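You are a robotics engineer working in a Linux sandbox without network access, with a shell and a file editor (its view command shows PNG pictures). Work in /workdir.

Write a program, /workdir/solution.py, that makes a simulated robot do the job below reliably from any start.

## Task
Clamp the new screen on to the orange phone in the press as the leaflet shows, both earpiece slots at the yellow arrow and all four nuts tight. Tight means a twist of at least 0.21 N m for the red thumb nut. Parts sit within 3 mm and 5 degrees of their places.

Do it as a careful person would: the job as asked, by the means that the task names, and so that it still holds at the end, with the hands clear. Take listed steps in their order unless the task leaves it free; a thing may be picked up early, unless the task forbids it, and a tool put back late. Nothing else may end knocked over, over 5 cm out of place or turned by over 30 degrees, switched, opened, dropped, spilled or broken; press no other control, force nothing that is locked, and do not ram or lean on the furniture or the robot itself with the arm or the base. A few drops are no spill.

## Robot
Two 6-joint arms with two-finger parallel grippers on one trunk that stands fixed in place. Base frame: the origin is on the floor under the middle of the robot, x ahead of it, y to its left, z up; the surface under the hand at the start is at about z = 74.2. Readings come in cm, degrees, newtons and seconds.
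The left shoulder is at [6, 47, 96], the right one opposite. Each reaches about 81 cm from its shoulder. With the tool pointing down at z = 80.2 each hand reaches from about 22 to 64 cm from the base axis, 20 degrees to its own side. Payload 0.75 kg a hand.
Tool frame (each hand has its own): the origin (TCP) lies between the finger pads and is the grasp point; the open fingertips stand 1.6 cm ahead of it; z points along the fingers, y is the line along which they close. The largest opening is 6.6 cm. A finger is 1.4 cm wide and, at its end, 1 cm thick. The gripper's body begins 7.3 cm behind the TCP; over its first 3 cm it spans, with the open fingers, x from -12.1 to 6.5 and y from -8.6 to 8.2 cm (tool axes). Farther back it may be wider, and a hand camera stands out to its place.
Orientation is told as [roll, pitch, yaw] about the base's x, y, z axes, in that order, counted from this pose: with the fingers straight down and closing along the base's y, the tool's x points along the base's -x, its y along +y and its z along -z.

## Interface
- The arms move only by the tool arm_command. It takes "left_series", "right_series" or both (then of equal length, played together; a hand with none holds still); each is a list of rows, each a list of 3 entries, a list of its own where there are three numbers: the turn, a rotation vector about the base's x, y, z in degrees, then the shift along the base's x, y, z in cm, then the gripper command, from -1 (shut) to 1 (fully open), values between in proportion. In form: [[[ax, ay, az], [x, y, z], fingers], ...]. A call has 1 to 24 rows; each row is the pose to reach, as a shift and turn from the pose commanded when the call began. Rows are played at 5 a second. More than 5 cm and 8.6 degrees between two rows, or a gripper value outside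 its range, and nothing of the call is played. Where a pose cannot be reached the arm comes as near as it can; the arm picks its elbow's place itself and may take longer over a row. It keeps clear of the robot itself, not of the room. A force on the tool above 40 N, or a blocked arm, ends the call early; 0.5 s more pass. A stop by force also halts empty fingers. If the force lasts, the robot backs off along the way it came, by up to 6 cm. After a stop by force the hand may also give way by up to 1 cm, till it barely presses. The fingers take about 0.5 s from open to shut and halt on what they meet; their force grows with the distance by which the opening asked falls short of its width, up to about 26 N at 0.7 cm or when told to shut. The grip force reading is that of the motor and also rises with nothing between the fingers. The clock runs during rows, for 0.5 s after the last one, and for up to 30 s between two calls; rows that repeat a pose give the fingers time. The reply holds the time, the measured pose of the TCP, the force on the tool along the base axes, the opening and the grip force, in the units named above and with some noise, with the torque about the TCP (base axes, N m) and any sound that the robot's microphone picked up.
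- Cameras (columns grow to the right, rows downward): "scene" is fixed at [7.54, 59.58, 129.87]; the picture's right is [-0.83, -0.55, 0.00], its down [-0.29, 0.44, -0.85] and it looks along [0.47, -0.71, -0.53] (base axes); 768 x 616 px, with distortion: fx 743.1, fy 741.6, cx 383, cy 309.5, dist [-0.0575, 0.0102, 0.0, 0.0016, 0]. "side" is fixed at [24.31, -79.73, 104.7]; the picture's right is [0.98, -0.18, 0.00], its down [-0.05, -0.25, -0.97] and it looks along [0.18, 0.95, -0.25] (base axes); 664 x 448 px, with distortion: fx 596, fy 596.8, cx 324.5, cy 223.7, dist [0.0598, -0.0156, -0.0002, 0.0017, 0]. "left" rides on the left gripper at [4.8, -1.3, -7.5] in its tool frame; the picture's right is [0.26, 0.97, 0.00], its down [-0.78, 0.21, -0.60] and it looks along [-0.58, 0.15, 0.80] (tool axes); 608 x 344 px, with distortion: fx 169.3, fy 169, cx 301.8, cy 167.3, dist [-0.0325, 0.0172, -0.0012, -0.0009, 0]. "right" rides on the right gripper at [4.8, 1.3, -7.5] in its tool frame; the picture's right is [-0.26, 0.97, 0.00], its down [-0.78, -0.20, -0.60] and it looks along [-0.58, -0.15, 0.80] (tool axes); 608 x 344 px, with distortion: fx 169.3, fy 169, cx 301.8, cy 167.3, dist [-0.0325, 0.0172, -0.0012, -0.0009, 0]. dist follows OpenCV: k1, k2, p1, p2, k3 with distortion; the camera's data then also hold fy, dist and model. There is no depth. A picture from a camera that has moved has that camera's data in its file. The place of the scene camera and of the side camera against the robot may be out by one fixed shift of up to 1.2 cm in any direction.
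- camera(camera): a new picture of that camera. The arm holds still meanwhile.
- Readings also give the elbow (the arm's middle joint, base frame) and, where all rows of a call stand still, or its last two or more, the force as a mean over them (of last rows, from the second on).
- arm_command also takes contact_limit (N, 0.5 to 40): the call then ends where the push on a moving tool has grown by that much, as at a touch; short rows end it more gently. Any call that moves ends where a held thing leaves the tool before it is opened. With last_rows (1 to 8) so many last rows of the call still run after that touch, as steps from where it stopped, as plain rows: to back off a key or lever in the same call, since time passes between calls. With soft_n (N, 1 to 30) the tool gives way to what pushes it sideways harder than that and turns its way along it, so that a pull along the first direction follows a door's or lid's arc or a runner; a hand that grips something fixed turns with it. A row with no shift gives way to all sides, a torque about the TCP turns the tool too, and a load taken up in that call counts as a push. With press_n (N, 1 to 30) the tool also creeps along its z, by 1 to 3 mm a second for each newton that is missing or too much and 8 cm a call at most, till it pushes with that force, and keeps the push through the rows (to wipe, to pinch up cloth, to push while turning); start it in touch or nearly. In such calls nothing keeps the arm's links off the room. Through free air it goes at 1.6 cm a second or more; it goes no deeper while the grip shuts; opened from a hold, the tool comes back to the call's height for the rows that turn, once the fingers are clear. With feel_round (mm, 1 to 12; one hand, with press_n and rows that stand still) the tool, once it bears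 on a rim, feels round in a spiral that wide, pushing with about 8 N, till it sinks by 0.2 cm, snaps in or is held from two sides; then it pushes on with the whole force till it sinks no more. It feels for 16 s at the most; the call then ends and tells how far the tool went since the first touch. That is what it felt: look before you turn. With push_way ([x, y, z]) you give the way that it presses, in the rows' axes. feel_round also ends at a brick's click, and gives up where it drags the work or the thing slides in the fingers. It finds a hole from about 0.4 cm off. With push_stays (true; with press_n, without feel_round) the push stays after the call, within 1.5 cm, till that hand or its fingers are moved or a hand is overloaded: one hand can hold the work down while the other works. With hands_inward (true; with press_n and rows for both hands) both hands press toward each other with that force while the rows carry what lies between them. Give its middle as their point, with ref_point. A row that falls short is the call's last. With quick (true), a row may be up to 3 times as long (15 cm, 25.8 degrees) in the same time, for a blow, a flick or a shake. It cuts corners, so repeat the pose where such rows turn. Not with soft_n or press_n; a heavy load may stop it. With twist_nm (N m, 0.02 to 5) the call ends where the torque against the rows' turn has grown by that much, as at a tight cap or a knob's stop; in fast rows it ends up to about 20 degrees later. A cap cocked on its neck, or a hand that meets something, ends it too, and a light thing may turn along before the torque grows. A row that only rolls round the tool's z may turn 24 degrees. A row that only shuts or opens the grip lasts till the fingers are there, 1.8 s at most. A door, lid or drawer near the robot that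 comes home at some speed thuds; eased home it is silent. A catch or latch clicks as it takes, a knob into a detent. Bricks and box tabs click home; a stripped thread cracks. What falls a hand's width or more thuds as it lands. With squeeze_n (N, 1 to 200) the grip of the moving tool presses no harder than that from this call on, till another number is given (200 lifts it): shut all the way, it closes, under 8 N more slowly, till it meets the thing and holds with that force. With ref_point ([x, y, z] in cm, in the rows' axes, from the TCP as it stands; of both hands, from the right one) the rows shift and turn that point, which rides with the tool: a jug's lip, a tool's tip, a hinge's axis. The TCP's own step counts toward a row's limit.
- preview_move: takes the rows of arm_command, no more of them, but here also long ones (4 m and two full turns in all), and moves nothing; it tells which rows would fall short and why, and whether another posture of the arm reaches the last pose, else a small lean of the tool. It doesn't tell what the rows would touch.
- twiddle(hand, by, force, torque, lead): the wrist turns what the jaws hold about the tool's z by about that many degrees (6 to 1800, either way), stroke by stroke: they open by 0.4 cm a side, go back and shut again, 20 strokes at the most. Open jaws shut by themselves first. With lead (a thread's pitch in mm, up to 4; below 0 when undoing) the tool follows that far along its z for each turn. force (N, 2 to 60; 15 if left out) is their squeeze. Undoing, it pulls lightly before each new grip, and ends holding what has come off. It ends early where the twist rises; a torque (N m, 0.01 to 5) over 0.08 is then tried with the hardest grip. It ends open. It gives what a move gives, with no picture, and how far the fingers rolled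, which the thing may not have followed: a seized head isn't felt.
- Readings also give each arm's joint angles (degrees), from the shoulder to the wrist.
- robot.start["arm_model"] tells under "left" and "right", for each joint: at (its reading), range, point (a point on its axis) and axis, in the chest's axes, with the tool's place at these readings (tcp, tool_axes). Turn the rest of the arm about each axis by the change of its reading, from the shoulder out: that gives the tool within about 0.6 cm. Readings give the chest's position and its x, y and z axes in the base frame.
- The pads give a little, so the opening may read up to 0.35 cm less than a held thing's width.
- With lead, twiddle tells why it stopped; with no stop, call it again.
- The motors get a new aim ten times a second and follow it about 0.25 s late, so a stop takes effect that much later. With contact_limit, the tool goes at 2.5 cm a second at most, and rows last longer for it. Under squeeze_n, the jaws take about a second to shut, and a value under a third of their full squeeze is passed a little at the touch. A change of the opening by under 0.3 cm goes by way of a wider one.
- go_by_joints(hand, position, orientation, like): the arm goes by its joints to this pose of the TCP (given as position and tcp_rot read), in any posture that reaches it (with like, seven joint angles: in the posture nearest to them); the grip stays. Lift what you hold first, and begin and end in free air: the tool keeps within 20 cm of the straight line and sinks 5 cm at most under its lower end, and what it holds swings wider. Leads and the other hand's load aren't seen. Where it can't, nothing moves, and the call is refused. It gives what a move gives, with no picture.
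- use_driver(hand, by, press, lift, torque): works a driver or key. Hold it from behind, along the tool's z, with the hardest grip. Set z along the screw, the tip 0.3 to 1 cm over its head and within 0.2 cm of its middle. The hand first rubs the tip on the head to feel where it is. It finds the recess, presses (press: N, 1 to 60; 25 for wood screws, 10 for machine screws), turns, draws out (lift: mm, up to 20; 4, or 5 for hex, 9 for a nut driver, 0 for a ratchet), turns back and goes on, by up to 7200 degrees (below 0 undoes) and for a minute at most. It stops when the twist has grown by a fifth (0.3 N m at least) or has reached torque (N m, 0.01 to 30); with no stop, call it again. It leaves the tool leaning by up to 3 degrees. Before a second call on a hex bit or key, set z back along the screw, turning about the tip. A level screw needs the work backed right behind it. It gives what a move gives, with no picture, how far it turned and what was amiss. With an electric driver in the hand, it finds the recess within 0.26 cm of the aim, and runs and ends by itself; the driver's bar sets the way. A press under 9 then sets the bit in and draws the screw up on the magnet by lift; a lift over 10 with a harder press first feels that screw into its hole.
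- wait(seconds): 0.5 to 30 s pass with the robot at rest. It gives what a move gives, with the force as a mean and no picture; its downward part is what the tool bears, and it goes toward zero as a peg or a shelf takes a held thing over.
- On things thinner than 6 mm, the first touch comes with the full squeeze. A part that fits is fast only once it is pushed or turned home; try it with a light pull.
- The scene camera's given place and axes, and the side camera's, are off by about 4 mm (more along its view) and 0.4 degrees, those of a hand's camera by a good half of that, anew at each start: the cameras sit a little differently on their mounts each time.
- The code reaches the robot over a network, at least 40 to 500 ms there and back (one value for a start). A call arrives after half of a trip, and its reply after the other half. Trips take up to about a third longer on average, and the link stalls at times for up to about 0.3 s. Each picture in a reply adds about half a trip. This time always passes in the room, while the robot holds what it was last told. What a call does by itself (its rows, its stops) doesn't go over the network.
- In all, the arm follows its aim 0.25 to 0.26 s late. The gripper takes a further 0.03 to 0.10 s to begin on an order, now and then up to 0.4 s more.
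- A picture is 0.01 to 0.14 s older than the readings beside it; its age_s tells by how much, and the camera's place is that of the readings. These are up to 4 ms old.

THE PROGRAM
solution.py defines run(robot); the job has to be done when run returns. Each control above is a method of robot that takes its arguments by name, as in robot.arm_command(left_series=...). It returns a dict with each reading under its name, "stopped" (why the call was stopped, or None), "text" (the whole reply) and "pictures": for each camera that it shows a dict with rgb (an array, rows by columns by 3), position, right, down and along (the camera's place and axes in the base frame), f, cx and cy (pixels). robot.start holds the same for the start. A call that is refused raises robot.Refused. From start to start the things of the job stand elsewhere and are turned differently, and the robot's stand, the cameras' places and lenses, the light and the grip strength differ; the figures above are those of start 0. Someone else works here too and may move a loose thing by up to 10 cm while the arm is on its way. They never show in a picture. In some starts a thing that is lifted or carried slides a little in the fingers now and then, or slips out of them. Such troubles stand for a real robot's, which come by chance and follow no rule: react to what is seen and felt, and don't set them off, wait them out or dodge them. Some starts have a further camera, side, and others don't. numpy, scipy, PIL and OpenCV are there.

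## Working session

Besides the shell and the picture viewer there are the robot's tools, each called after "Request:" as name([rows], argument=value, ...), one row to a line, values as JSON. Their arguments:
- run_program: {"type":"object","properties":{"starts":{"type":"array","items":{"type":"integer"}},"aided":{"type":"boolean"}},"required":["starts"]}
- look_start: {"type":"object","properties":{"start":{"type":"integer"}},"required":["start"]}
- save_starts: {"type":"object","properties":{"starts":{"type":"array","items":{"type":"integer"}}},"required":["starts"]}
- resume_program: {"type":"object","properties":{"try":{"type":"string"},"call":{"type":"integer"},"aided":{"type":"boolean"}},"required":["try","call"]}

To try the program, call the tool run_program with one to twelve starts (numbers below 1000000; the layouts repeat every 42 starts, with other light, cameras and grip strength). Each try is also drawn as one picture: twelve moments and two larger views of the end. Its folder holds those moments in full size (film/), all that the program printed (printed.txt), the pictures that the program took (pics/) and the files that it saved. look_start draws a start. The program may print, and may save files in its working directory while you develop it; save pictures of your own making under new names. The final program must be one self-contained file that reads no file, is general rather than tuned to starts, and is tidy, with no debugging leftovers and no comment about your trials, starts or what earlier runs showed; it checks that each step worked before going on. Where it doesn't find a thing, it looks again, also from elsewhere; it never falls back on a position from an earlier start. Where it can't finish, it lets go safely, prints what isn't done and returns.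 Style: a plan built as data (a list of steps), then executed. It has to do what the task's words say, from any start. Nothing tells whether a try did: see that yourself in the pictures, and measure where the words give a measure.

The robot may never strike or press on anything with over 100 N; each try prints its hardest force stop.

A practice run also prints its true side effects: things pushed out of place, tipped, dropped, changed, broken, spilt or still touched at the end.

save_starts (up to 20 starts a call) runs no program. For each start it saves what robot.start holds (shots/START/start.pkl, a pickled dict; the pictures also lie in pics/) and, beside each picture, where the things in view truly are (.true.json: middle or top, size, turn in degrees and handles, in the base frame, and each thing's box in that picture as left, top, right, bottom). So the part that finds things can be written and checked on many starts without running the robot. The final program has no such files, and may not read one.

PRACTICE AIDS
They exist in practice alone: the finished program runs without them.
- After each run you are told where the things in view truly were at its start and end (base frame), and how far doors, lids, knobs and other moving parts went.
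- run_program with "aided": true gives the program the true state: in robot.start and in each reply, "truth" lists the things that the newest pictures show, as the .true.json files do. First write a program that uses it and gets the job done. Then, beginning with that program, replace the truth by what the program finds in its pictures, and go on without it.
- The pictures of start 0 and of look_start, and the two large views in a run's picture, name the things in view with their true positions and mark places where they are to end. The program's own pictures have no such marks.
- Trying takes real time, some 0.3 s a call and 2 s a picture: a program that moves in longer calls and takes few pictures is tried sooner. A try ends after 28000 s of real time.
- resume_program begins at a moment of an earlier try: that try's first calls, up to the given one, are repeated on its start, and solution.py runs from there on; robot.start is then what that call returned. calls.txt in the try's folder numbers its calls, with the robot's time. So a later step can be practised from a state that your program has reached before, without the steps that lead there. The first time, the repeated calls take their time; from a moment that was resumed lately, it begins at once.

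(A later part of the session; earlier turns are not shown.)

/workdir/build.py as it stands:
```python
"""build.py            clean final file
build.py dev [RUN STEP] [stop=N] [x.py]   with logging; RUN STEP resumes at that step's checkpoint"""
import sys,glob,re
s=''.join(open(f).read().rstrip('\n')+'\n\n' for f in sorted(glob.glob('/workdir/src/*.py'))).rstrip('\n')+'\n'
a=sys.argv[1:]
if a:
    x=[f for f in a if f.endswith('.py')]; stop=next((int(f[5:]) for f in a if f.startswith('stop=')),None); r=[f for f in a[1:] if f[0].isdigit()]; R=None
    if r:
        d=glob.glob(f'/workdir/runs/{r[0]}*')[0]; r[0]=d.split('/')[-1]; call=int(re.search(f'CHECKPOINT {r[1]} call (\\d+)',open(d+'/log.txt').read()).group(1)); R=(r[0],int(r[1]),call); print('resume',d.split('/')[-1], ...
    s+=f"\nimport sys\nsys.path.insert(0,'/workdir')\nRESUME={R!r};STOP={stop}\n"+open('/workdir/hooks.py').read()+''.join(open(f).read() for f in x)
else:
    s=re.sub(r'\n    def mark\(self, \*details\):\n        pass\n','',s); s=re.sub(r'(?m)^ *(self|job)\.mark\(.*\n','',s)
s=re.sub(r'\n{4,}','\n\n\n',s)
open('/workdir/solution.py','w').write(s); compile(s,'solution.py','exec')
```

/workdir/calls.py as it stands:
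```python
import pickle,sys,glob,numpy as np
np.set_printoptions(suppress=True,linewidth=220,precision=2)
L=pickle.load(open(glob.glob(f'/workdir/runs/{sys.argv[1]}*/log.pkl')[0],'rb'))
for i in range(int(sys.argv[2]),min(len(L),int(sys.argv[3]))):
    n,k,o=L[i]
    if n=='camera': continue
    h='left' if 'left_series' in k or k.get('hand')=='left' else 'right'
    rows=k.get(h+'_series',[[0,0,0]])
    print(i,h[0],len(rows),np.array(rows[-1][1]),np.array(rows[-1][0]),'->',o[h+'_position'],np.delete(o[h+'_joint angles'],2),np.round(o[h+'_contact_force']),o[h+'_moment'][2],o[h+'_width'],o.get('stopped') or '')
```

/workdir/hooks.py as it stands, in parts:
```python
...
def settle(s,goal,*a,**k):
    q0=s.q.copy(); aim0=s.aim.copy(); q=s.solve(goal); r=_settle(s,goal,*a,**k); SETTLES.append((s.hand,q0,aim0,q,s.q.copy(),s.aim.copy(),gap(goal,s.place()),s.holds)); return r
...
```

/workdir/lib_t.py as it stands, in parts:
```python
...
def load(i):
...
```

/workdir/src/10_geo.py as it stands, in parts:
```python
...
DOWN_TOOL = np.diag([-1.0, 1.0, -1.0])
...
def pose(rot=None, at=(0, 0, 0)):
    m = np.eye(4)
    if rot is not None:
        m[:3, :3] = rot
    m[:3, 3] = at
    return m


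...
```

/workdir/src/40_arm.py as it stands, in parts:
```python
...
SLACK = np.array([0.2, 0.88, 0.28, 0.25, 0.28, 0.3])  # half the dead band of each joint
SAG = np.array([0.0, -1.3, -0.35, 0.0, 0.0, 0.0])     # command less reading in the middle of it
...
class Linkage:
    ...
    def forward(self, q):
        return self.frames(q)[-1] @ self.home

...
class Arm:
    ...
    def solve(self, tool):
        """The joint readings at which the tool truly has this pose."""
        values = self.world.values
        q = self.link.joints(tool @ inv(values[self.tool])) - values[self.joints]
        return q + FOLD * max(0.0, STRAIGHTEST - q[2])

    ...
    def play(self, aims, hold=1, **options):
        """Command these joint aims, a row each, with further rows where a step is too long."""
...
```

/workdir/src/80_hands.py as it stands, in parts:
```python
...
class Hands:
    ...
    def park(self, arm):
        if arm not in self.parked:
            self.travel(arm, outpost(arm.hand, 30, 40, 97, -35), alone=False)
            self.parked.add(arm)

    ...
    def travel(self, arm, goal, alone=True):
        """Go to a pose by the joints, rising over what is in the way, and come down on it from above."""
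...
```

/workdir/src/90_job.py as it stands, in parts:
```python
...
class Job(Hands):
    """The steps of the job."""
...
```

View /workdir/runs/019_start2/film.png

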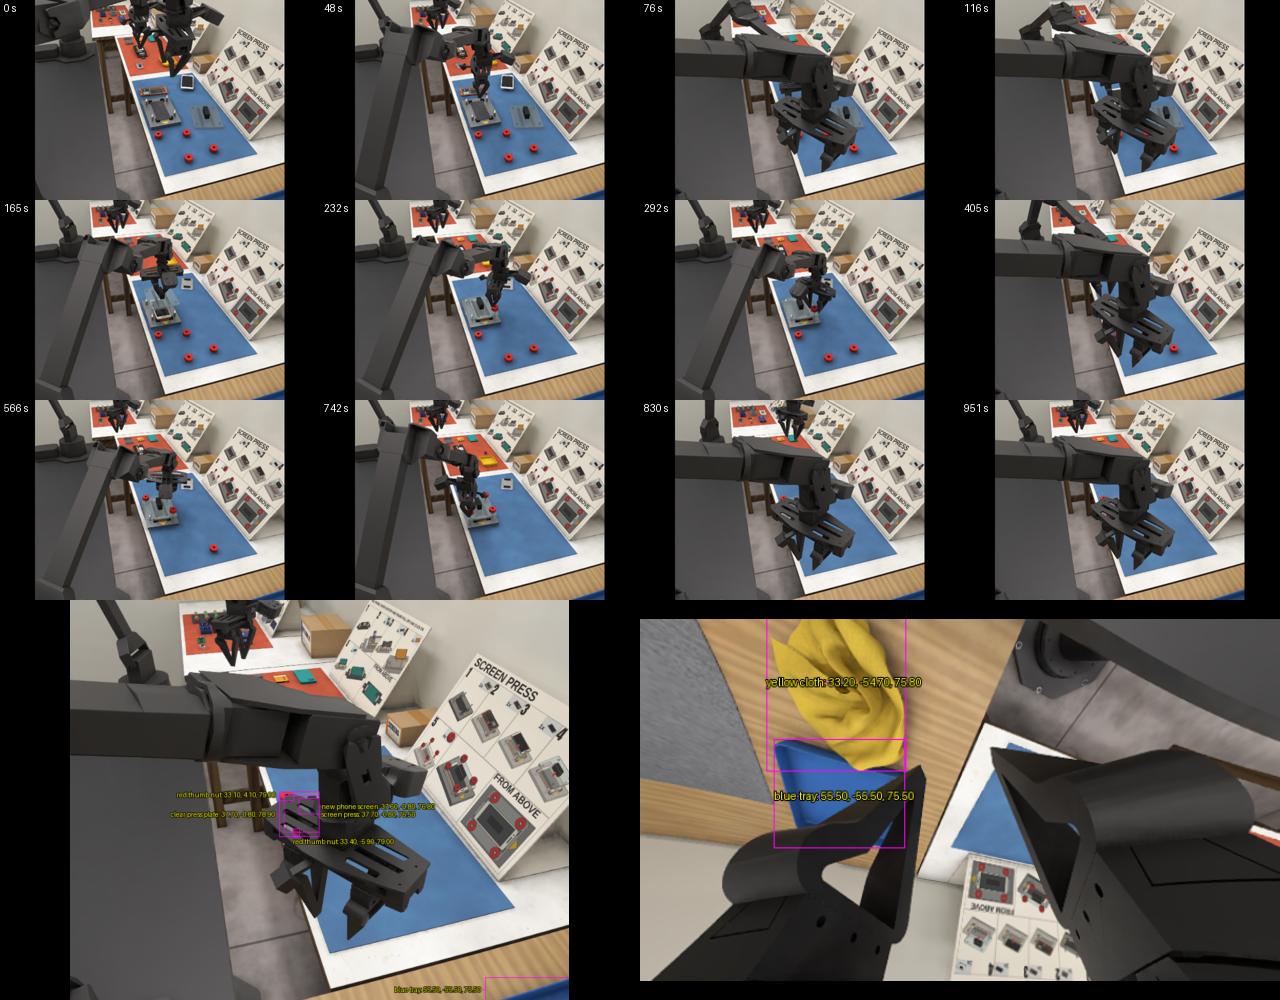

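```bash
cd /workdir; python calls.py 019_start2 234 258 | cut -c1-250; echo; python calls.py 019_start2 278 294 | cut -c1-290; python - <<'E'
import pickle,numpy as np
np.set_printoptions(suppress=True,linewidth=220,precision=2)
for h,q0,a0,g,q,a,m,holds in pickle.load(open('/workdir/runs/019_start2/settles.pkl','rb')): print(h[0],'was',(q0-g),'now',(q-g),m[:3],holds)
E
```

```text
234 l 12 [ 0.01  0.01 -0.  ] [  -4.71   -8.52 -153.23] -> [33.35, -4.96, 80.98] [  61.2   60.5   38.4    3.1   81.  -167.8] [-4.  9. -0.] 0.04 2.53 
235 l 2 [ 0.19 -0.02  0.29] [0.05 0.02 0.31] -> [33.36, -5.02, 81.44] [  61.2   60.5   37.6    3.1   81.8 -168. ] [-10.  19.  -2.] 0.04 3.95 
236 l 17 [ 0. -0.  0.] [ -0.77  -1.37 -24.95] -> [33.39, -5.04, 81.32] [ 61.2  60.5  37.8   3.1  81.5 166.7] [-10.  18.  -2.] -0.02 3.95 
238 l 8 [-0.5   0.1  -1.44] [ 0.61  0.62 -0.17] -> [33.06, -5.11, 80.65] [ 61.5  60.4  39.3   3.3  80.  167. ] [ 0. -0.  3.] -0.02 3.95 
240 l 8 [0.13 0.13 0.04] [ 0.01 -0.2  -0.12] -> [33.13, -4.92, 80.5] [ 61.4  60.2  40.1   3.1  79.6 166.5] [ 4. -7.  2.] -0.05 3.95 
242 l 8 [ 0.06 -0.06  0.2 ] [-0.16 -0.04  0.31] -> [33.34, -5.17, 80.83] [ 61.4  60.6  38.6   3.   80.2 166.6] [ 3. -5.  2.] -0.05 3.95 
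244 l 5 [ 0.16 -0.09  0.81] [-0.59 -0.49 -0.14] -> [33.4, -4.99, 80.72] [ 61.2  60.5  38.8   3.   80.3 166.9] [ 4. -7. -0.] -0.04 2.72 
245 l 13 [-0.01 -0.01  0.  ] [  5.07  10.29 178.17] -> [33.42, -5.07, 80.67] [ 61.2  59.8  40.3   3.   78.8 -14.3] [ 11. -20.   0.] 0.05 2.69 
246 l 12 [ 0.01  0.01 -0.  ] [  -4.36   -8.85 -153.22] -> [33.32, -5.01, 80.69] [  61.2   59.9   40.1    3.1   79.3 -167.7] [-3.  5.  0.] 0.06 2.52 
247 l 2 [ 0.13  0.18 -0.03] [-0.04  0.09  0.55] -> [33.19, -4.77, 80.39] [  61.2   60.    40.7    3.1   79.3 -168. ] [ 12. -19.  -2.] -0.02 4.04 
248 l 17 [ 0. -0.  0.] [ -0.73  -1.47 -24.95] -> [33.17, -4.7, 80.48] [ 61.2  59.9  40.7   3.1  79.6 166.9] [-7. 13. -2.] 0.02 4.04 
250 l 5 [-0.2   0.29 -0.2 ] [ 0.57  0.31 -0.13] -> [33.05, -4.27, 79.89] [ 61.2  59.9  41.8   3.1  79.3 167. ] [-4.  7.  1.] -0.02 2.71 
251 l 13 [-0.01 -0.01  0.  ] [  6.23   8.67 178.22] -> [34.93, -3.61, 79.93] [59.5 59.8 41.8  2.2 78.5 83. ] [  8. -13.   0.] -0.02 0.68 stopped in row 8 (left hand): the held thing left the tool; the commanded pose is now the measured one
252 l 2 [ 0.2  -0.34  1.2 ] [-1.12 -0.66 -0.  ] -> [34.97, -3.68, 80.08] [59.5 59.8 41.5  2.2 78.6 83. ] [ 11. -17.  -3.] 0.0 3.99 
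253 l 5 [ 0.    0.01 -0.  ] [ 1.72  3.08 80.95] -> [34.1, -4.04, 80.74] [ 60.8  60.6  38.6   1.   81.9 163.9] [-10.  18.  -1.] -0.17 4.04 
255 l 2 [-0.89 -0.57  1.2 ] [ 1.02 -0.63 -1.6 ] -> [34.27, -4.61, 82.73] [ 61.3  60.9  34.2   0.1  85.3 165. ] [-12.  22.   0.] 0.03 5.21 
256 l 5 [ 0.37 -0.47  5.48] [-0.91 -1.35 -0.03] -> [34.66, -5.22, 88.19] [ 61.5  62.3  21.1  -0.7  95.4 165. ] [-9. 18. -2.] -0.02 5.21 
257 l 7 [-0.72  1.22  3.41] [0.38 0.4  0.79] -> [33.96, -3.95, 89.98] [ 61.5  57.3  27.3  -0.9  96.  165.3] [  6. -11.  -3.] -0.02 5.21 

279 r 5 [0.31 0.05 0.61] [ 0.4  -0.49  0.12] -> [34.08, -6.78, 79.98] [  56.5   41.3   78.    -3.8   64.7 -170.5] [ 2.  3. -1.] -0.02 2.59 
280 r 13 [ 0.02  0.01 -0.  ] [ -4.74  12.85 178.02] -> [34.23, -6.59, 80.02] [56.5 41.4 77.8 -3.9 64.2 10.4] [-2. -3.  1.] 0.1 2.56 
281 r 12 [-0.01 -0.01  0.  ] [   4.07  -11.05 -153.09] -> [34.11, -6.81, 79.99] [ 56.4  41.4  77.9  -3.8  64.9 164.3] [4. 6. 0.] 0.05 2.56 
282 r 2 [0.03 0.06 0.17] [0.1  0.   0.27] -> [34.11, -6.8, 80.0] [ 56.4  41.4  77.9  -3.8  64.9 164.3] [ 2.  3. -3.] -0.03 3.93 
283 r 17 [-0.  0. -0.] [  0.67  -1.75 -24.93] -> [34.13, -6.88, 80.06] [  56.4   41.3   77.9   -3.9   65.1 -170.3] [-4. -5. -2.] -0.01 3.93 
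285 r 8 [-0.4  -0.03 -0.53] [ 0.09  0.22 -0.48] -> [34.95, -6.77, 81.46] [  55.8   39.5   78.3   -4.1   64.2 -170.5] [ 2. -2. 15.] 0.09 3.9 
287 r 8 [-0.87 -0.02 -1.21] [-1.11  1.    0.38] -> [34.91, -6.81, 81.45] [  55.7   39.5   78.3   -3.9   64.3 -170.5] [ -4. -15.  25.] 0.04 3.86 
289 r 8 [-0.8   0.02 -1.19] [-1.04  0.79  0.57] -> [33.83, -6.81, 79.45] [  56.8   41.6   78.8   -4.1   63.7 -169.3] [-1. -1.  1.] -0.05 3.94 stopped in row 8 (right hand): the force on the tool passed its limit at 40 N (the readings are from after the stop); the commanded pose is now the 
290 r 2 [0.25 0.38 1.  ] [ 1.09 -0.71  0.  ] -> [33.62, -6.84, 79.51] [  57.    41.6   78.7   -4.    64.2 -169.7] [-1. -2. -6.] 0.09 5.13 
291 r 5 [0.13 0.13 3.71] [ 0.59 -0.51 -0.04] -> [33.85, -6.68, 82.98] [  56.9   38.4   77.1   -4.    68.4 -170.1] [-1. -0. -7.] 0.02 5.13 
292 r 1 [-0.01 -0.03  0.7 ] [-0.01 -0.02 -0.05] -> [33.92, -6.67, 83.71] [  56.9   37.8   76.7   -4.1   69.3 -170. ] [ 1. -0. -7.] 0.02 4.57 
293 r 4 [ 0.03 -0.5  -2.32] [-0.8   1.24  0.18] -> [34.24, -6.67, 83.04] [  56.4   38.2   77.4   -3.7   67.5 -170.8] [-4. -4.  1.] 0.05 4.12 
l was [ 0.19 -0.64  2.69  0.48 -3.33 -0.32] now [-0.09  0.37 -0.85  0.23  0.69  0.  ] [ 0.09 -0.13  0.07] None
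l was [-0.   -0.01 -0.27  0.26 -0.06  0.04] now [ 0.14 -0.08  0.32 -0.41 -0.3   0.26] [-0.03  0.05 -0.07] None
l was [-0.05 -0.39  0.86 -0.06 -0.31  0.1 ] now [-0.15 -0.26  0.25  0.2  -0.06 -0.36] [0.03 0.09 0.11] None
l was [-0.06 -0.37  0.73  0.04 -0.38  0.22] now [ 0.01  0.38 -0.5   0.2   0.36  0.18] [-0.02 -0.1  -0.11] None
l was [ 0.12  0.3  -0.34  0.29  0.2   0.2 ] now [ 0.22 -0.22  0.44 -0.11 -0.45  0.28] [-0.16 -0.06 -0.  ] None
l was [ 0.36 -0.3   0.61 -0.1  -0.62  0.43] now [-0.2  -0.02  0.17  0.21 -0.1  -0.37] [ 0.06  0.11 -0.06] None
l was [-0.23 -0.14 -0.06 -0.33 -0.18  0.19] now [-0.05 -0.11 -0.04 -0.17 -0.05  0.04] [ 0.12 -0.01  0.12] None
l was [-0.01 -0.07 -0.04 -0.34  0.01  0.26] now [-0.07 -0.05  0.04 -0.03 -0.08 -0.13] [0.07 0.02 0.03] None
l was [ 0.06  0.    0.31 -1.04 -0.19  0.87] now [-0.01  0.3  -0.46  0.11  0.58  0.18] [-0.02 -0.01 -0.05] None
l was [ 0.14  0.21 -0.25  0.12  0.44  0.29] now [ 0.11 -0.04  0.09 -0.21 -0.19 -0.07] [-0.02 -0.04 -0.01] None
r was [-0.3  -0.34  0.66  0.31 -0.92  1.14] now [-0.12 -0.25  0.37  0.41 -0.4  -0.43] [0.   0.02 0.06] None
r was [ 0.08  0.12 -0.29 -0.02  0.34 -0.64] now [ 0.07 -0.33  0.65 -0.07 -0.46 -0.41] [-0.08 -0.02  0.01] nut 3
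l was [ 0.06 -0.08 -0.23 -0.02 -0.33  0.24] now [ 0.11 -0.    0.02 -0.16  0.15  0.26] [-0.08  0.01 -0.01] None
l was [ 0.21 -0.17  0.31 -0.12 -0.05  0.28] now [-0.22 -0.47  1.13  0.24 -0.72 -0.28] [-0.02  0.23 -0.1 ] None
l was [-0.11 -0.65  1.48  0.25 -0.97 -0.1 ] now [ 0.08  0.36 -0.55 -0.1   0.51 -0.03] [-0.03 -0.03 -0.08] None
l was [-0.    1.49 -4.76 -0.25  4.61 -1.05] now [ 0.07  0.02 -0.08  0.15 -0.2   0.3 ] [-0.02 -0.16  0.02] None
l was [ 0.22 -0.11  0.17  0.17 -0.33  0.36] now [-0.1   0.28 -0.11 -0.05  0.68 -0.17] [-0.09  0.27 -0.22] None
l was [ 0.02  0.19  0.11 -0.05  0.49 -0.13] now [-0.16 -0.48  0.26  0.12 -0.73 -0.11] [ 0.25 -0.11  0.34] None
r was [-0.27  0.24 -0.44  0.46 -0.25 -0.99] now [ 0.09 -0.02  0.08  0.03 -0.18  0.09] [-0.02  0.09 -0.02] None
r was [ 0.01  0.05  0.04 -0.52  0.14  0.71] now [ 0.13 -0.47  0.55 -0.2  -0.43  0.44] [-0.07  0.03  0.18] None
r was [-0.14 -0.05 -0.43 -0.02  0.03 -0.16] now [ 0.14  0.01 -0.04  0.1  -0.02  0.6 ] [-0.11  0.11  0.01] nut 1
r was [ 0.1   0.01 -0.04  0.04 -0.06  0.65] now [-0.04  0.22 -0.37 -0.03 -0.08 -0.42] [ 0.14  0.13 -0.03] nut 1
r was [-0.12  0.17 -0.22 -0.04 -0.23 -0.54] now [-0.    0.12 -0.03  0.1   0.2  -0.05] [-0.07 -0.05 -0.09] nut 1
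r was [-0.07  0.11  0.02  0.07  0.19 -0.18] now [ 0.   -0.06  0.27 -0.05 -0.22  0.22] [-0.03 -0.07 -0.08] nut 1
l was [ 0.1   0.48 -1.56  0.13  1.04  0.41] now [-0.08  0.24  0.35  0.28 -0.53  0.29] [-0.02  0.   -0.42] None
l was [ 0.04 -0.05 -0.48 -0.29  0.04 -0.18] now [-0.   -0.68  1.62 -0.05 -1.01 -0.11] [-0.07  0.16 -0.14] None
l was [ 0.12 -0.89  2.1  -0.05 -1.29 -0.  ] now [-0.07 -0.33  0.09 -0.09  0.02 -0.12] [0.11 0.01 0.29] None
l was [-0.    0.1  -1.46 -0.01  1.41  0.12] now [ 0.1   0.32 -0.56  0.17  0.29  0.22] [-0.12 -0.13 -0.04] None
l was [ 0.24  0.03  0.04  0.22 -0.09  0.34] now [ 0.04  0.02  0.34 -0.03 -0.2  -0.24] [-0.06  0.06 -0.19] None
l was [ 0.16 -0.17  0.77 -0.04 -0.48 -0.16] now [ 0.01  0.49 -1.23 -0.15  0.46 -0.05] [ 0.15 -0.19  0.13] None
r was [-0.13 -0.05  0.34  0.14 -1.33  1.38] now [ 0.02 -0.12  0.15  0.01 -0.37  0.34] [0.02 0.07 0.04] None
r was [ 0.03  0.02 -0.35 -0.03  0.11  0.14] now [-0.01 -0.13  0.42  0.06 -0.4   0.03] [-0.05 -0.05 -0.07] None
r was [-0.14 -0.29  0.74 -0.51 -0.3  -0.17] now [-0.04  0.59 -0.31 -0.08  0.34 -0.15] [-0.01 -0.11 -0.37] None
r was [-0.14  0.61 -0.66 -0.12  0.92 -0.03] now [-0.77 -1.23 -0.29 -0.24  0.04 -0.24] [ 0.89 -0.04  1.22] None
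r was [-0.77 -1.21 -0.3  -0.27  0.02 -0.25] now [-0.78 -1.15 -0.44 -0.1   0.29 -0.17] [ 0.85 -0.03  1.22] None
r was [-0.78 -1.18 -0.34 -0.12  0.18 -0.16] now [ 0.38  0.91  0.09 -0.31 -0.38  1.  ] [-0.29 -0.01 -0.84] None
r was [-0.14  0.13 -0.08 -0.25 -0.1   0.22] now [ 0.03  0.24 -0.07  0.3   0.09 -0.36] [-0.13  0.03 -0.18] None
r was [-0.16 -0.32  0.73 -0.23 -0.26  0.22] now [-0.08  0.1   0.23  0.07  0.02  0.07] [-0.05 -0.17 -0.19] None
r was [-0.1   0.17  0.18 -0.01  0.02  0.21] now [-0.02  0.01 -0.43  0.05 -0.02  0.28] [0.15 0.22 0.19] None
r was [-0.05 -0.02 -0.38 -0.05 -0.06  0.31] now [ 0.09 -0.23  0.34 -0.38 -0.12 -0.12] [-0.02 -0.1   0.05] None
```

```bash
cd /workdir; cat > x_fine.py <<'E'
def main(r):
    job=Job(r); L,R_=job.arms['left'],job.arms['right']; out={}
    job.park(R_)
    for tag,at in(('far',(36,-2,87)),('near',(38,14,87))):
        arm=L; goal=pose(DOWN_TOOL,at); job.travel(arm,goal); q=arm.solve(goal); arm.settle(goal)
        def rec(key): out.setdefault((tag,key),[]).append((arm.aim.copy(),arm.q.copy(),np.delete(r.last['left_joint angles'],2),arm.link.forward(arm.q)[:3,3]))
        way=np.array([1,1,1,1,-1,1.]); end=arm.aim.copy(); back=end-way*(0.6+2*SLACK)
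        for k in range(6): arm.play([back,back]+list(np.linspace(back,end,4)),hold=2); rec('repeat')
        for k in range(3): arm.play([end],hold=3); rec('repeat')
        for k in range(12): arm.play([arm.aim+way*0.04],hold=1); rec('stairs')
        for k in range(16): arm.play([arm.aim-way*SLACK*0.2],hold=1); rec('back')
        mid=q+SAG
        for k in range(8):
            s=np.sign(np.random.randn(6)); arm.play([mid+s*(SLACK+.5)],hold=1)
            arm.play([mid+way*(-1)**j*SLACK*a for j,a in enumerate(np.linspace(2.6,0.5,7)) for _ in range(2)]+[mid],hold=1); rec('degauss')
    pickle.dump(out,open('fine.pkl','wb'))
E
python build.py dev x_fine.py
```

```text
(no output)
```

Request:
run_program(starts=[2])

```text
start 2: the program ran to its end; ended at 195 s after 111 calls; force stops 0; side effects: none; picture: runs/020_start2/film.png
truly, at the start (base frame, cm): screen press middle [38.7, -0.6, 76.5], turned -90.0 degrees; orange phone middle [39.9, 15.2, 74.6], turned 175.0 degrees; new phone screen middle [57.5, 17.3, 75.6], turned 67.0 degrees; clear press plate middle [55.5, -7.5, 76.0], turned -104.0 degrees; red thumb nut middle [34.5, -13.2, 75.0], turned -44.0 degrees; red thumb nut middle [41.0, -25.7, 75.0], turned 171.0 degrees; red thumb nut middle [44.5, -15.0, 75.0], turned 139.0 degrees; red thumb nut middle [50.6, -24.3, 75.0], turned 116.0 degrees; screen rest middle [57.5, 17.3, 74.8], turned -113.0 degrees; new port board middle [39.0, 42.0, 75.6], turned 0.0 degrees; board rest middle [39.0, 42.0, 74.8], turned -90.0 degrees
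truly, at the end (base frame, cm): screen press middle [38.7, -0.6, 76.5], turned -90.0 degrees; orange phone middle [39.9, 15.2, 74.6], turned 175.0 degrees; new phone screen middle [57.5, 17.3, 75.6], turned 67.0 degrees; clear press plate middle [55.5, -7.5, 76.0], turned -104.0 degrees; red thumb nut middle [34.5, -13.2, 75.0], turned -44.0 degrees; red thumb nut middle [41.0, -25.7, 75.0], turned 171.0 degrees; red thumb nut middle [44.5, -15.0, 75.0], turned 139.0 degrees; red thumb nut middle [50.6, -24.3, 75.0], turned 116.0 degrees; screen rest middle [57.5, 17.3, 74.8], turned -113.0 degrees; yellow cloth middle [33.2, -54.7, 75.8]; new port board middle [39.0, 42.0, 75.6], turned 0.0 degrees; board rest middle [39.0, 42.0, 74.8], turned -90.0 degrees; yellow scrap tray middle [55.5, 42.0, 75.1], turned -90.0 degrees; blue tray middle [55.5, -55.5, 75.5], turned -90.0 degrees; press leaflet middle [74.7, -2.9, 87.3], turned -91.0 degrees; screen carton middle [75.0, 30.0, 77.0], turned -88.0 degrees
```

```bash
cd /workdir; python - <<'E'
import pickle,numpy as np,glob
np.set_printoptions(suppress=True,linewidth=220,precision=2)
o=pickle.load(open(glob.glob('runs/020*/fine.pkl')[0],'rb'))
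for k,v in o.items():
    print(k,v[0][1]); a0,q0,j0,p0=v[0]
    for a,q,j,p in v: print('  ',a-a0,q-q0,p-p0)
E
```

```text
('far', 'repeat') [58.37 52.75 41.98  0.17 85.26 58.51]
   [0. 0. 0. 0. 0. 0.] [0. 0. 0. 0. 0. 0.] [0. 0. 0.]
   [0. 0. 0. 0. 0. 0.] [ 0.12 -0.35  0.79  0.03 -0.3  -0.29] [-0.19  0.06 -0.06]
   [0. 0. 0. 0. 0. 0.] [ 0.03 -0.    0.65  0.13 -0.1  -0.09] [-0.18  0.15 -0.34]
   [0. 0. 0. 0. 0. 0.] [-0.07 -0.3   0.28  0.05 -0.06 -0.17] [0.02 0.06 0.16]
   [0. 0. 0. 0. 0. 0.] [-0.07 -0.4   1.48  0.24 -0.7  -0.29] [-0.16  0.23 -0.37]
   [0. 0. 0. 0. 0. 0.] [-0.06 -0.21  0.8   0.12 -0.4  -0.17] [-0.06  0.13 -0.21]
   [0. 0. 0. 0. 0. 0.] [-0.06 -0.23  0.9   0.12 -0.48 -0.18] [-0.06  0.14 -0.24]
   [0. 0. 0. 0. 0. 0.] [-0.04 -0.13  0.76  0.07 -0.35 -0.14] [-0.07  0.14 -0.26]
   [0. 0. 0. 0. 0. 0.] [-0.03 -0.22  0.97  0.07 -0.47 -0.14] [-0.09  0.16 -0.28]
('far', 'stairs') [58.33 52.54 42.98  0.29 84.66 58.35]
   [0. 0. 0. 0. 0. 0.] [0. 0. 0. 0. 0. 0.] [0. 0. 0.]
   [ 0.04  0.04  0.04  0.04 -0.04  0.04] [ 0.   -0.04  0.12  0.   -0.08  0.  ] [-0.01  0.01 -0.02]
   [ 0.08  0.08  0.08  0.08 -0.08  0.08] [ 0.1   0.01  0.12  0.   -0.13  0.1 ] [-0.09 -0.05 -0.07]
   [ 0.12  0.12  0.12  0.12 -0.12  0.12] [ 0.13  0.11 -0.01 -0.05 -0.01  0.13] [-0.1  -0.05 -0.1 ]
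   [ 0.16  0.16  0.16  0.16 -0.16  0.16] [ 0.17  0.2  -0.09  0.03  0.03  0.27] [-0.16 -0.09 -0.15]
   [ 0.2  0.2  0.2  0.2 -0.2  0.2] [ 0.3   0.17  0.14  0.05 -0.39  0.29] [-0.24 -0.21 -0.24]
   [ 0.24  0.24  0.24  0.24 -0.24  0.24] [ 0.31  0.69 -0.35  0.26  0.4   0.28] [-0.4  -0.11 -0.5 ]
   [ 0.28  0.28  0.28  0.28 -0.28  0.28] [ 0.3   0.65 -0.24  0.31  0.25  0.27] [-0.4  -0.13 -0.52]
   [ 0.32  0.32  0.32  0.32 -0.32  0.32] [ 0.37  0.66 -0.23  0.27  0.08  0.34] [-0.42 -0.2  -0.54]
   [ 0.36  0.36  0.36  0.36 -0.36  0.36] [ 0.42  0.68 -0.24  0.28  0.07  0.39] [-0.46 -0.23 -0.56]
   [ 0.4  0.4  0.4  0.4 -0.4  0.4] [ 0.47  0.75 -0.28  0.28  0.05  0.44] [-0.5  -0.27 -0.6 ]
   [ 0.44  0.44  0.44  0.44 -0.44  0.44] [ 0.47  0.76 -0.26  0.28  0.02  0.44] [-0.5  -0.27 -0.62]
('far', 'back') [58.85 53.29 42.75  0.57 84.65 58.84]
   [0. 0. 0. 0. 0. 0.] [0. 0. 0. 0. 0. 0.] [0. 0. 0.]
   [-0.04 -0.18 -0.06 -0.05  0.06 -0.06] [-0.02  0.07 -0.42  0.09  0.4  -0.02] [-0.   -0.02  0.15]
   [-0.08 -0.35 -0.11 -0.1   0.11 -0.12] [ 0.02  0.03 -0.37 -0.    0.34  0.02] [-0.   -0.03  0.16]
   [-0.12 -0.53 -0.17 -0.15  0.17 -0.18] [-0.    0.12 -0.84  0.03  0.86  0.  ] [-0.   -0.02  0.32]
   [-0.16 -0.7  -0.22 -0.2   0.22 -0.24] [ 0.    0.16 -0.32 -0.    0.16  0.01] [ 0.02 -0.04  0.01]
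   [-0.2  -0.88 -0.28 -0.25  0.28 -0.3 ] [-0.03  0.03 -0.15  0.03  0.26 -0.03] [-0.    0.04  0.05]
   [-0.24 -1.06 -0.34 -0.3   0.34 -0.36] [-0.17  0.16 -0.56  0.06  0.67 -0.18] [0.11 0.11 0.13]
   [-0.28 -1.23 -0.39 -0.35  0.39 -0.42] [-0.15  0.09 -0.51 -0.11  0.58 -0.14] [0.15 0.11 0.17]
   [-0.32 -1.41 -0.45 -0.4   0.45 -0.48] [-0.15 -0.07 -0.74 -0.05  0.9  -0.14] [0.14 0.09 0.46]
   [-0.36 -1.58 -0.5  -0.45  0.5  -0.54] [-0.28 -0.06 -0.67 -0.12  0.54 -0.26] [0.32 0.09 0.41]
   [-0.4  -1.76 -0.56 -0.5   0.56 -0.6 ] [-0.23 -0.11 -0.7  -0.21  0.57 -0.2 ] [0.31 0.07 0.47]
   [-0.44 -1.94 -0.62 -0.55  0.62 -0.66] [-0.25 -0.61 -0.5  -0.26  0.37 -0.22] [0.38 0.03 0.87]
   [-0.48 -2.11 -0.67 -0.6   0.67 -0.72] [-0.28 -1.03 -0.12 -0.24  0.19 -0.25] [0.39 0.06 1.09]
   [-0.52 -2.29 -0.73 -0.65  0.73 -0.78] [-0.28 -1.02 -0.2  -0.31  0.57 -0.25] [0.36 0.16 1.12]
   [-0.56 -2.46 -0.78 -0.7   0.78 -0.84] [-0.28 -1.06 -0.36 -0.4   0.72 -0.74] [0.39 0.16 1.25]
   [-0.6  -2.64 -0.84 -0.75  0.84 -0.9 ] [-0.37 -1.05 -0.47 -0.4   0.81 -0.82] [0.47 0.2  1.29]
('far', 'degauss') [58.52 52.24 41.66 -0.06 85.71 58.37]
   [0. 0. 0. 0. 0. 0.] [0. 0. 0. 0. 0. 0.] [0. 0. 0.]
   [0. 0. 0. 0. 0. 0.] [-0.09  0.62 -0.08 -0.17  0.3  -0.18] [ 0.04  0.22 -0.58]
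   [0. 0. 0. 0. 0. 0.] [-0.13  1.09 -1.44  0.03  1.07 -0.23] [ 0.11  0.05 -0.34]
   [0. 0. 0. 0. 0. 0.] [-0.11  0.63 -0.15 -0.09  0.05  0.1 ] [ 0.09  0.12 -0.55]
   [0. 0. 0. 0. 0. 0.] [-0.12  0.6   0.81 -0.03 -0.6  -0.02] [ 0.01  0.24 -1.02]
   [0. 0. 0. 0. 0. 0.] [-0.3   0.94 -0.06  0.11 -0.11 -0.01] [ 0.18  0.21 -0.91]
   [0. 0. 0. 0. 0. 0.] [-0.28  0.15  0.07  0.13  0.33 -0.28] [ 0.11  0.26 -0.19]
   [0. 0. 0. 0. 0. 0.] [-0.22  0.4   1.07 -0.16 -0.27 -0.3 ] [ 0.03  0.47 -0.96]
('near', 'repeat') [45.86 27.29 88.6   0.04 64.29 46.29]
   [0. 0. 0. 0. 0. 0.] [0. 0. 0. 0. 0. 0.] [0. 0. 0.]
   [0. 0. 0. 0. 0. 0.] [ 0.07  0.22  0.1  -0.08 -0.38 -0.1 ] [ 0.01 -0.05 -0.22]
   [0. 0. 0. 0. 0. 0.] [ 0.16  0.14  0.08 -0.16 -0.21 -0.07] [-0.05 -0.06 -0.15]
   [0. 0. 0. 0. 0. 0.] [ 0.08  0.13 -0.05 -0.   -0.08 -0.22] [-0.02 -0.07 -0.08]
   [0. 0. 0. 0. 0. 0.] [ 0.08  0.24 -0.15  0.15 -0.23 -0.09] [ 0.01 -0.17 -0.12]
   [0. 0. 0. 0. 0. 0.] [-0.05  0.42 -0.61  0.15  0.05 -0.21] [ 0.18 -0.2  -0.05]
   [0. 0. 0. 0. 0. 0.] [-0.08  0.41 -0.47  0.23 -0.02 -0.18] [ 0.14 -0.16 -0.11]
   [0. 0. 0. 0. 0. 0.] [-0.05  0.44 -0.44  0.16 -0.01 -0.12] [ 0.12 -0.14 -0.15]
   [0. 0. 0. 0. 0. 0.] [-0.04  0.45 -0.4   0.16 -0.05 -0.11] [ 0.11 -0.14 -0.17]
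('near', 'stairs') [45.79 27.73 88.45  0.28 64.06 46.12]
   [0. 0. 0. 0. 0. 0.] [0. 0. 0. 0. 0. 0.] [0. 0. 0.]
   [ 0.04  0.04  0.04  0.04 -0.04  0.04] [ 0.14  0.05  0.04  0.   -0.09  0.14] [-0.08 -0.08 -0.06]
   [ 0.08  0.08  0.08  0.08 -0.08  0.08] [ 0.15  0.02  0.26  0.   -0.14  0.15] [-0.16 -0.01 -0.14]
   [ 0.12  0.12  0.12  0.12 -0.12  0.12] [ 0.19  0.08  0.25  0.09 -0.12  0.15] [-0.21 -0.04 -0.18]
   [ 0.16  0.16  0.16  0.16 -0.16  0.16] [ 0.2   0.07  0.33  0.09 -0.19  0.16] [-0.23 -0.03 -0.21]
   [ 0.2  0.2  0.2  0.2 -0.2  0.2] [ 0.36  0.08  0.44  0.01 -0.24  0.25] [-0.34 -0.07 -0.27]
   [ 0.24  0.24  0.24  0.24 -0.24  0.24] [ 0.37  0.07  0.52  0.01 -0.31  0.26] [-0.36 -0.06 -0.3 ]
   [ 0.28  0.28  0.28  0.28 -0.28  0.28] [ 0.41  0.09  0.53  0.01 -0.34  0.3 ] [-0.38 -0.08 -0.32]
   [ 0.32  0.32  0.32  0.32 -0.32  0.32] [ 0.48  0.1   0.56  0.01 -0.52  0.37] [-0.39 -0.15 -0.34]
   [ 0.36  0.36  0.36  0.36 -0.36  0.36] [ 0.56  0.11  0.6   0.01 -0.57  0.45] [-0.44 -0.19 -0.37]
   [ 0.4  0.4  0.4  0.4 -0.4  0.4] [ 0.55  0.29  0.56  0.49 -0.44  0.42] [-0.58 -0.25 -0.49]
   [ 0.44  0.44  0.44  0.44 -0.44  0.44] [ 0.55  0.28  0.58  0.49 -0.46  0.43] [-0.59 -0.25 -0.5 ]
('near', 'back') [46.35 28.03 89.02  0.77 63.74 46.55]
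   [0. 0. 0. 0. 0. 0.] [0. 0. 0. 0. 0. 0.] [0. 0. 0.]
   [-0.04 -0.18 -0.06 -0.05  0.06 -0.06] [-0.    0.01  0.01  0.   -0.02 -0.  ] [ 0.   -0.   -0.01]
   [-0.08 -0.35 -0.11 -0.1   0.11 -0.12] [ 0.01 -0.    0.03  0.   -0.02  0.01] [-0.01 -0.   -0.01]
   [-0.12 -0.53 -0.17 -0.15  0.17 -0.18] [-0.   -0.01  0.06 -0.23  0.17 -0.  ] [-0.01  0.12 -0.02]
   [-0.16 -0.7  -0.22 -0.2   0.22 -0.24] [ 0.   -0.01  0.04 -0.23  0.19  0.01] [-0.01  0.11 -0.01]
   [-0.2  -0.88 -0.28 -0.25  0.28 -0.3 ] [ 0.    0.   -0.05 -0.23  0.4   0.  ] [-0.03  0.13  0.02]
   [-0.24 -1.06 -0.34 -0.3   0.34 -0.36] [ 0.01  0.02 -0.14 -0.31  0.41  0.04] [0.02 0.11 0.05]
   [-0.28 -1.23 -0.39 -0.35  0.39 -0.42] [-0.    0.01 -0.18 -0.31  0.47  0.04] [0.03 0.11 0.08]
   [-0.32 -1.41 -0.45 -0.4   0.45 -0.48] [ 0.01 -0.08 -0.14 -0.39  0.59 -0.32] [0.01 0.16 0.13]
   [-0.36 -1.58 -0.5  -0.45  0.5  -0.54] [-0.04 -0.32 -0.02 -0.72  0.44 -0.42] [0.13 0.24 0.27]
   [-0.4  -1.76 -0.56 -0.5   0.56 -0.6 ] [-0.09 -0.38 -0.26 -0.64  0.67 -0.41] [0.19 0.2  0.43]
   [-0.44 -1.94 -0.62 -0.55  0.62 -0.66] [-0.13 -0.61 -0.34 -0.73  0.62 -0.4 ] [0.3  0.17 0.65]
   [-0.48 -2.11 -0.67 -0.6   0.67 -0.72] [-0.26 -0.64 -0.54 -0.73  0.85 -0.63] [0.4  0.21 0.77]
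   [-0.52 -2.29 -0.73 -0.65  0.73 -0.78] [-0.32 -1.09 -0.51 -0.74  0.7  -0.68] [0.51 0.17 1.11]
   [-0.56 -2.46 -0.78 -0.7   0.78 -0.84] [-0.39 -1.13 -0.53 -0.66  0.68 -0.79] [0.55 0.18 1.15]
   [-0.6  -2.64 -0.84 -0.75  0.84 -0.9 ] [-0.43 -1.32 -0.63 -0.98  0.98 -0.79] [0.63 0.28 1.35]
('near', 'degauss') [45.64 27.59 88.19 -0.04 64.6  45.7 ]
   [0. 0. 0. 0. 0. 0.] [0. 0. 0. 0. 0. 0.] [0. 0. 0.]
   [0. 0. 0. 0. 0. 0.] [ 0.09 -0.04  0.26  0.08 -0.15 -0.25] [-0.13 -0.   -0.09]
   [0. 0. 0. 0. 0. 0.] [ 0.16 -0.22  0.27 -0.   -0.19 -0.24] [-0.13 -0.05  0.05]
   [0. 0. 0. 0. 0. 0.] [-0.08 -0.33  0.13  0.15  0.05 -0.14] [-0.02  0.04  0.2 ]
   [0. 0. 0. 0. 0. 0.] [ 0.15 -0.32  0.5   0.16 -0.04 -0.22] [-0.28  0.04  0.02]
   [0. 0. 0. 0. 0. 0.] [-0.1  -0.31  0.51  0.08 -0.13 -0.43] [-0.1   0.18  0.01]
   [0. 0. 0. 0. 0. 0.] [-0.01 -0.15  0.11 -0.08  0.11 -0.08] [-0.03  0.08  0.07]
   [0. 0. 0. 0. 0. 0.] [-0.07 -0.3   0.32  0.15  0.12 -0.53] [-0.12  0.13  0.09]
```

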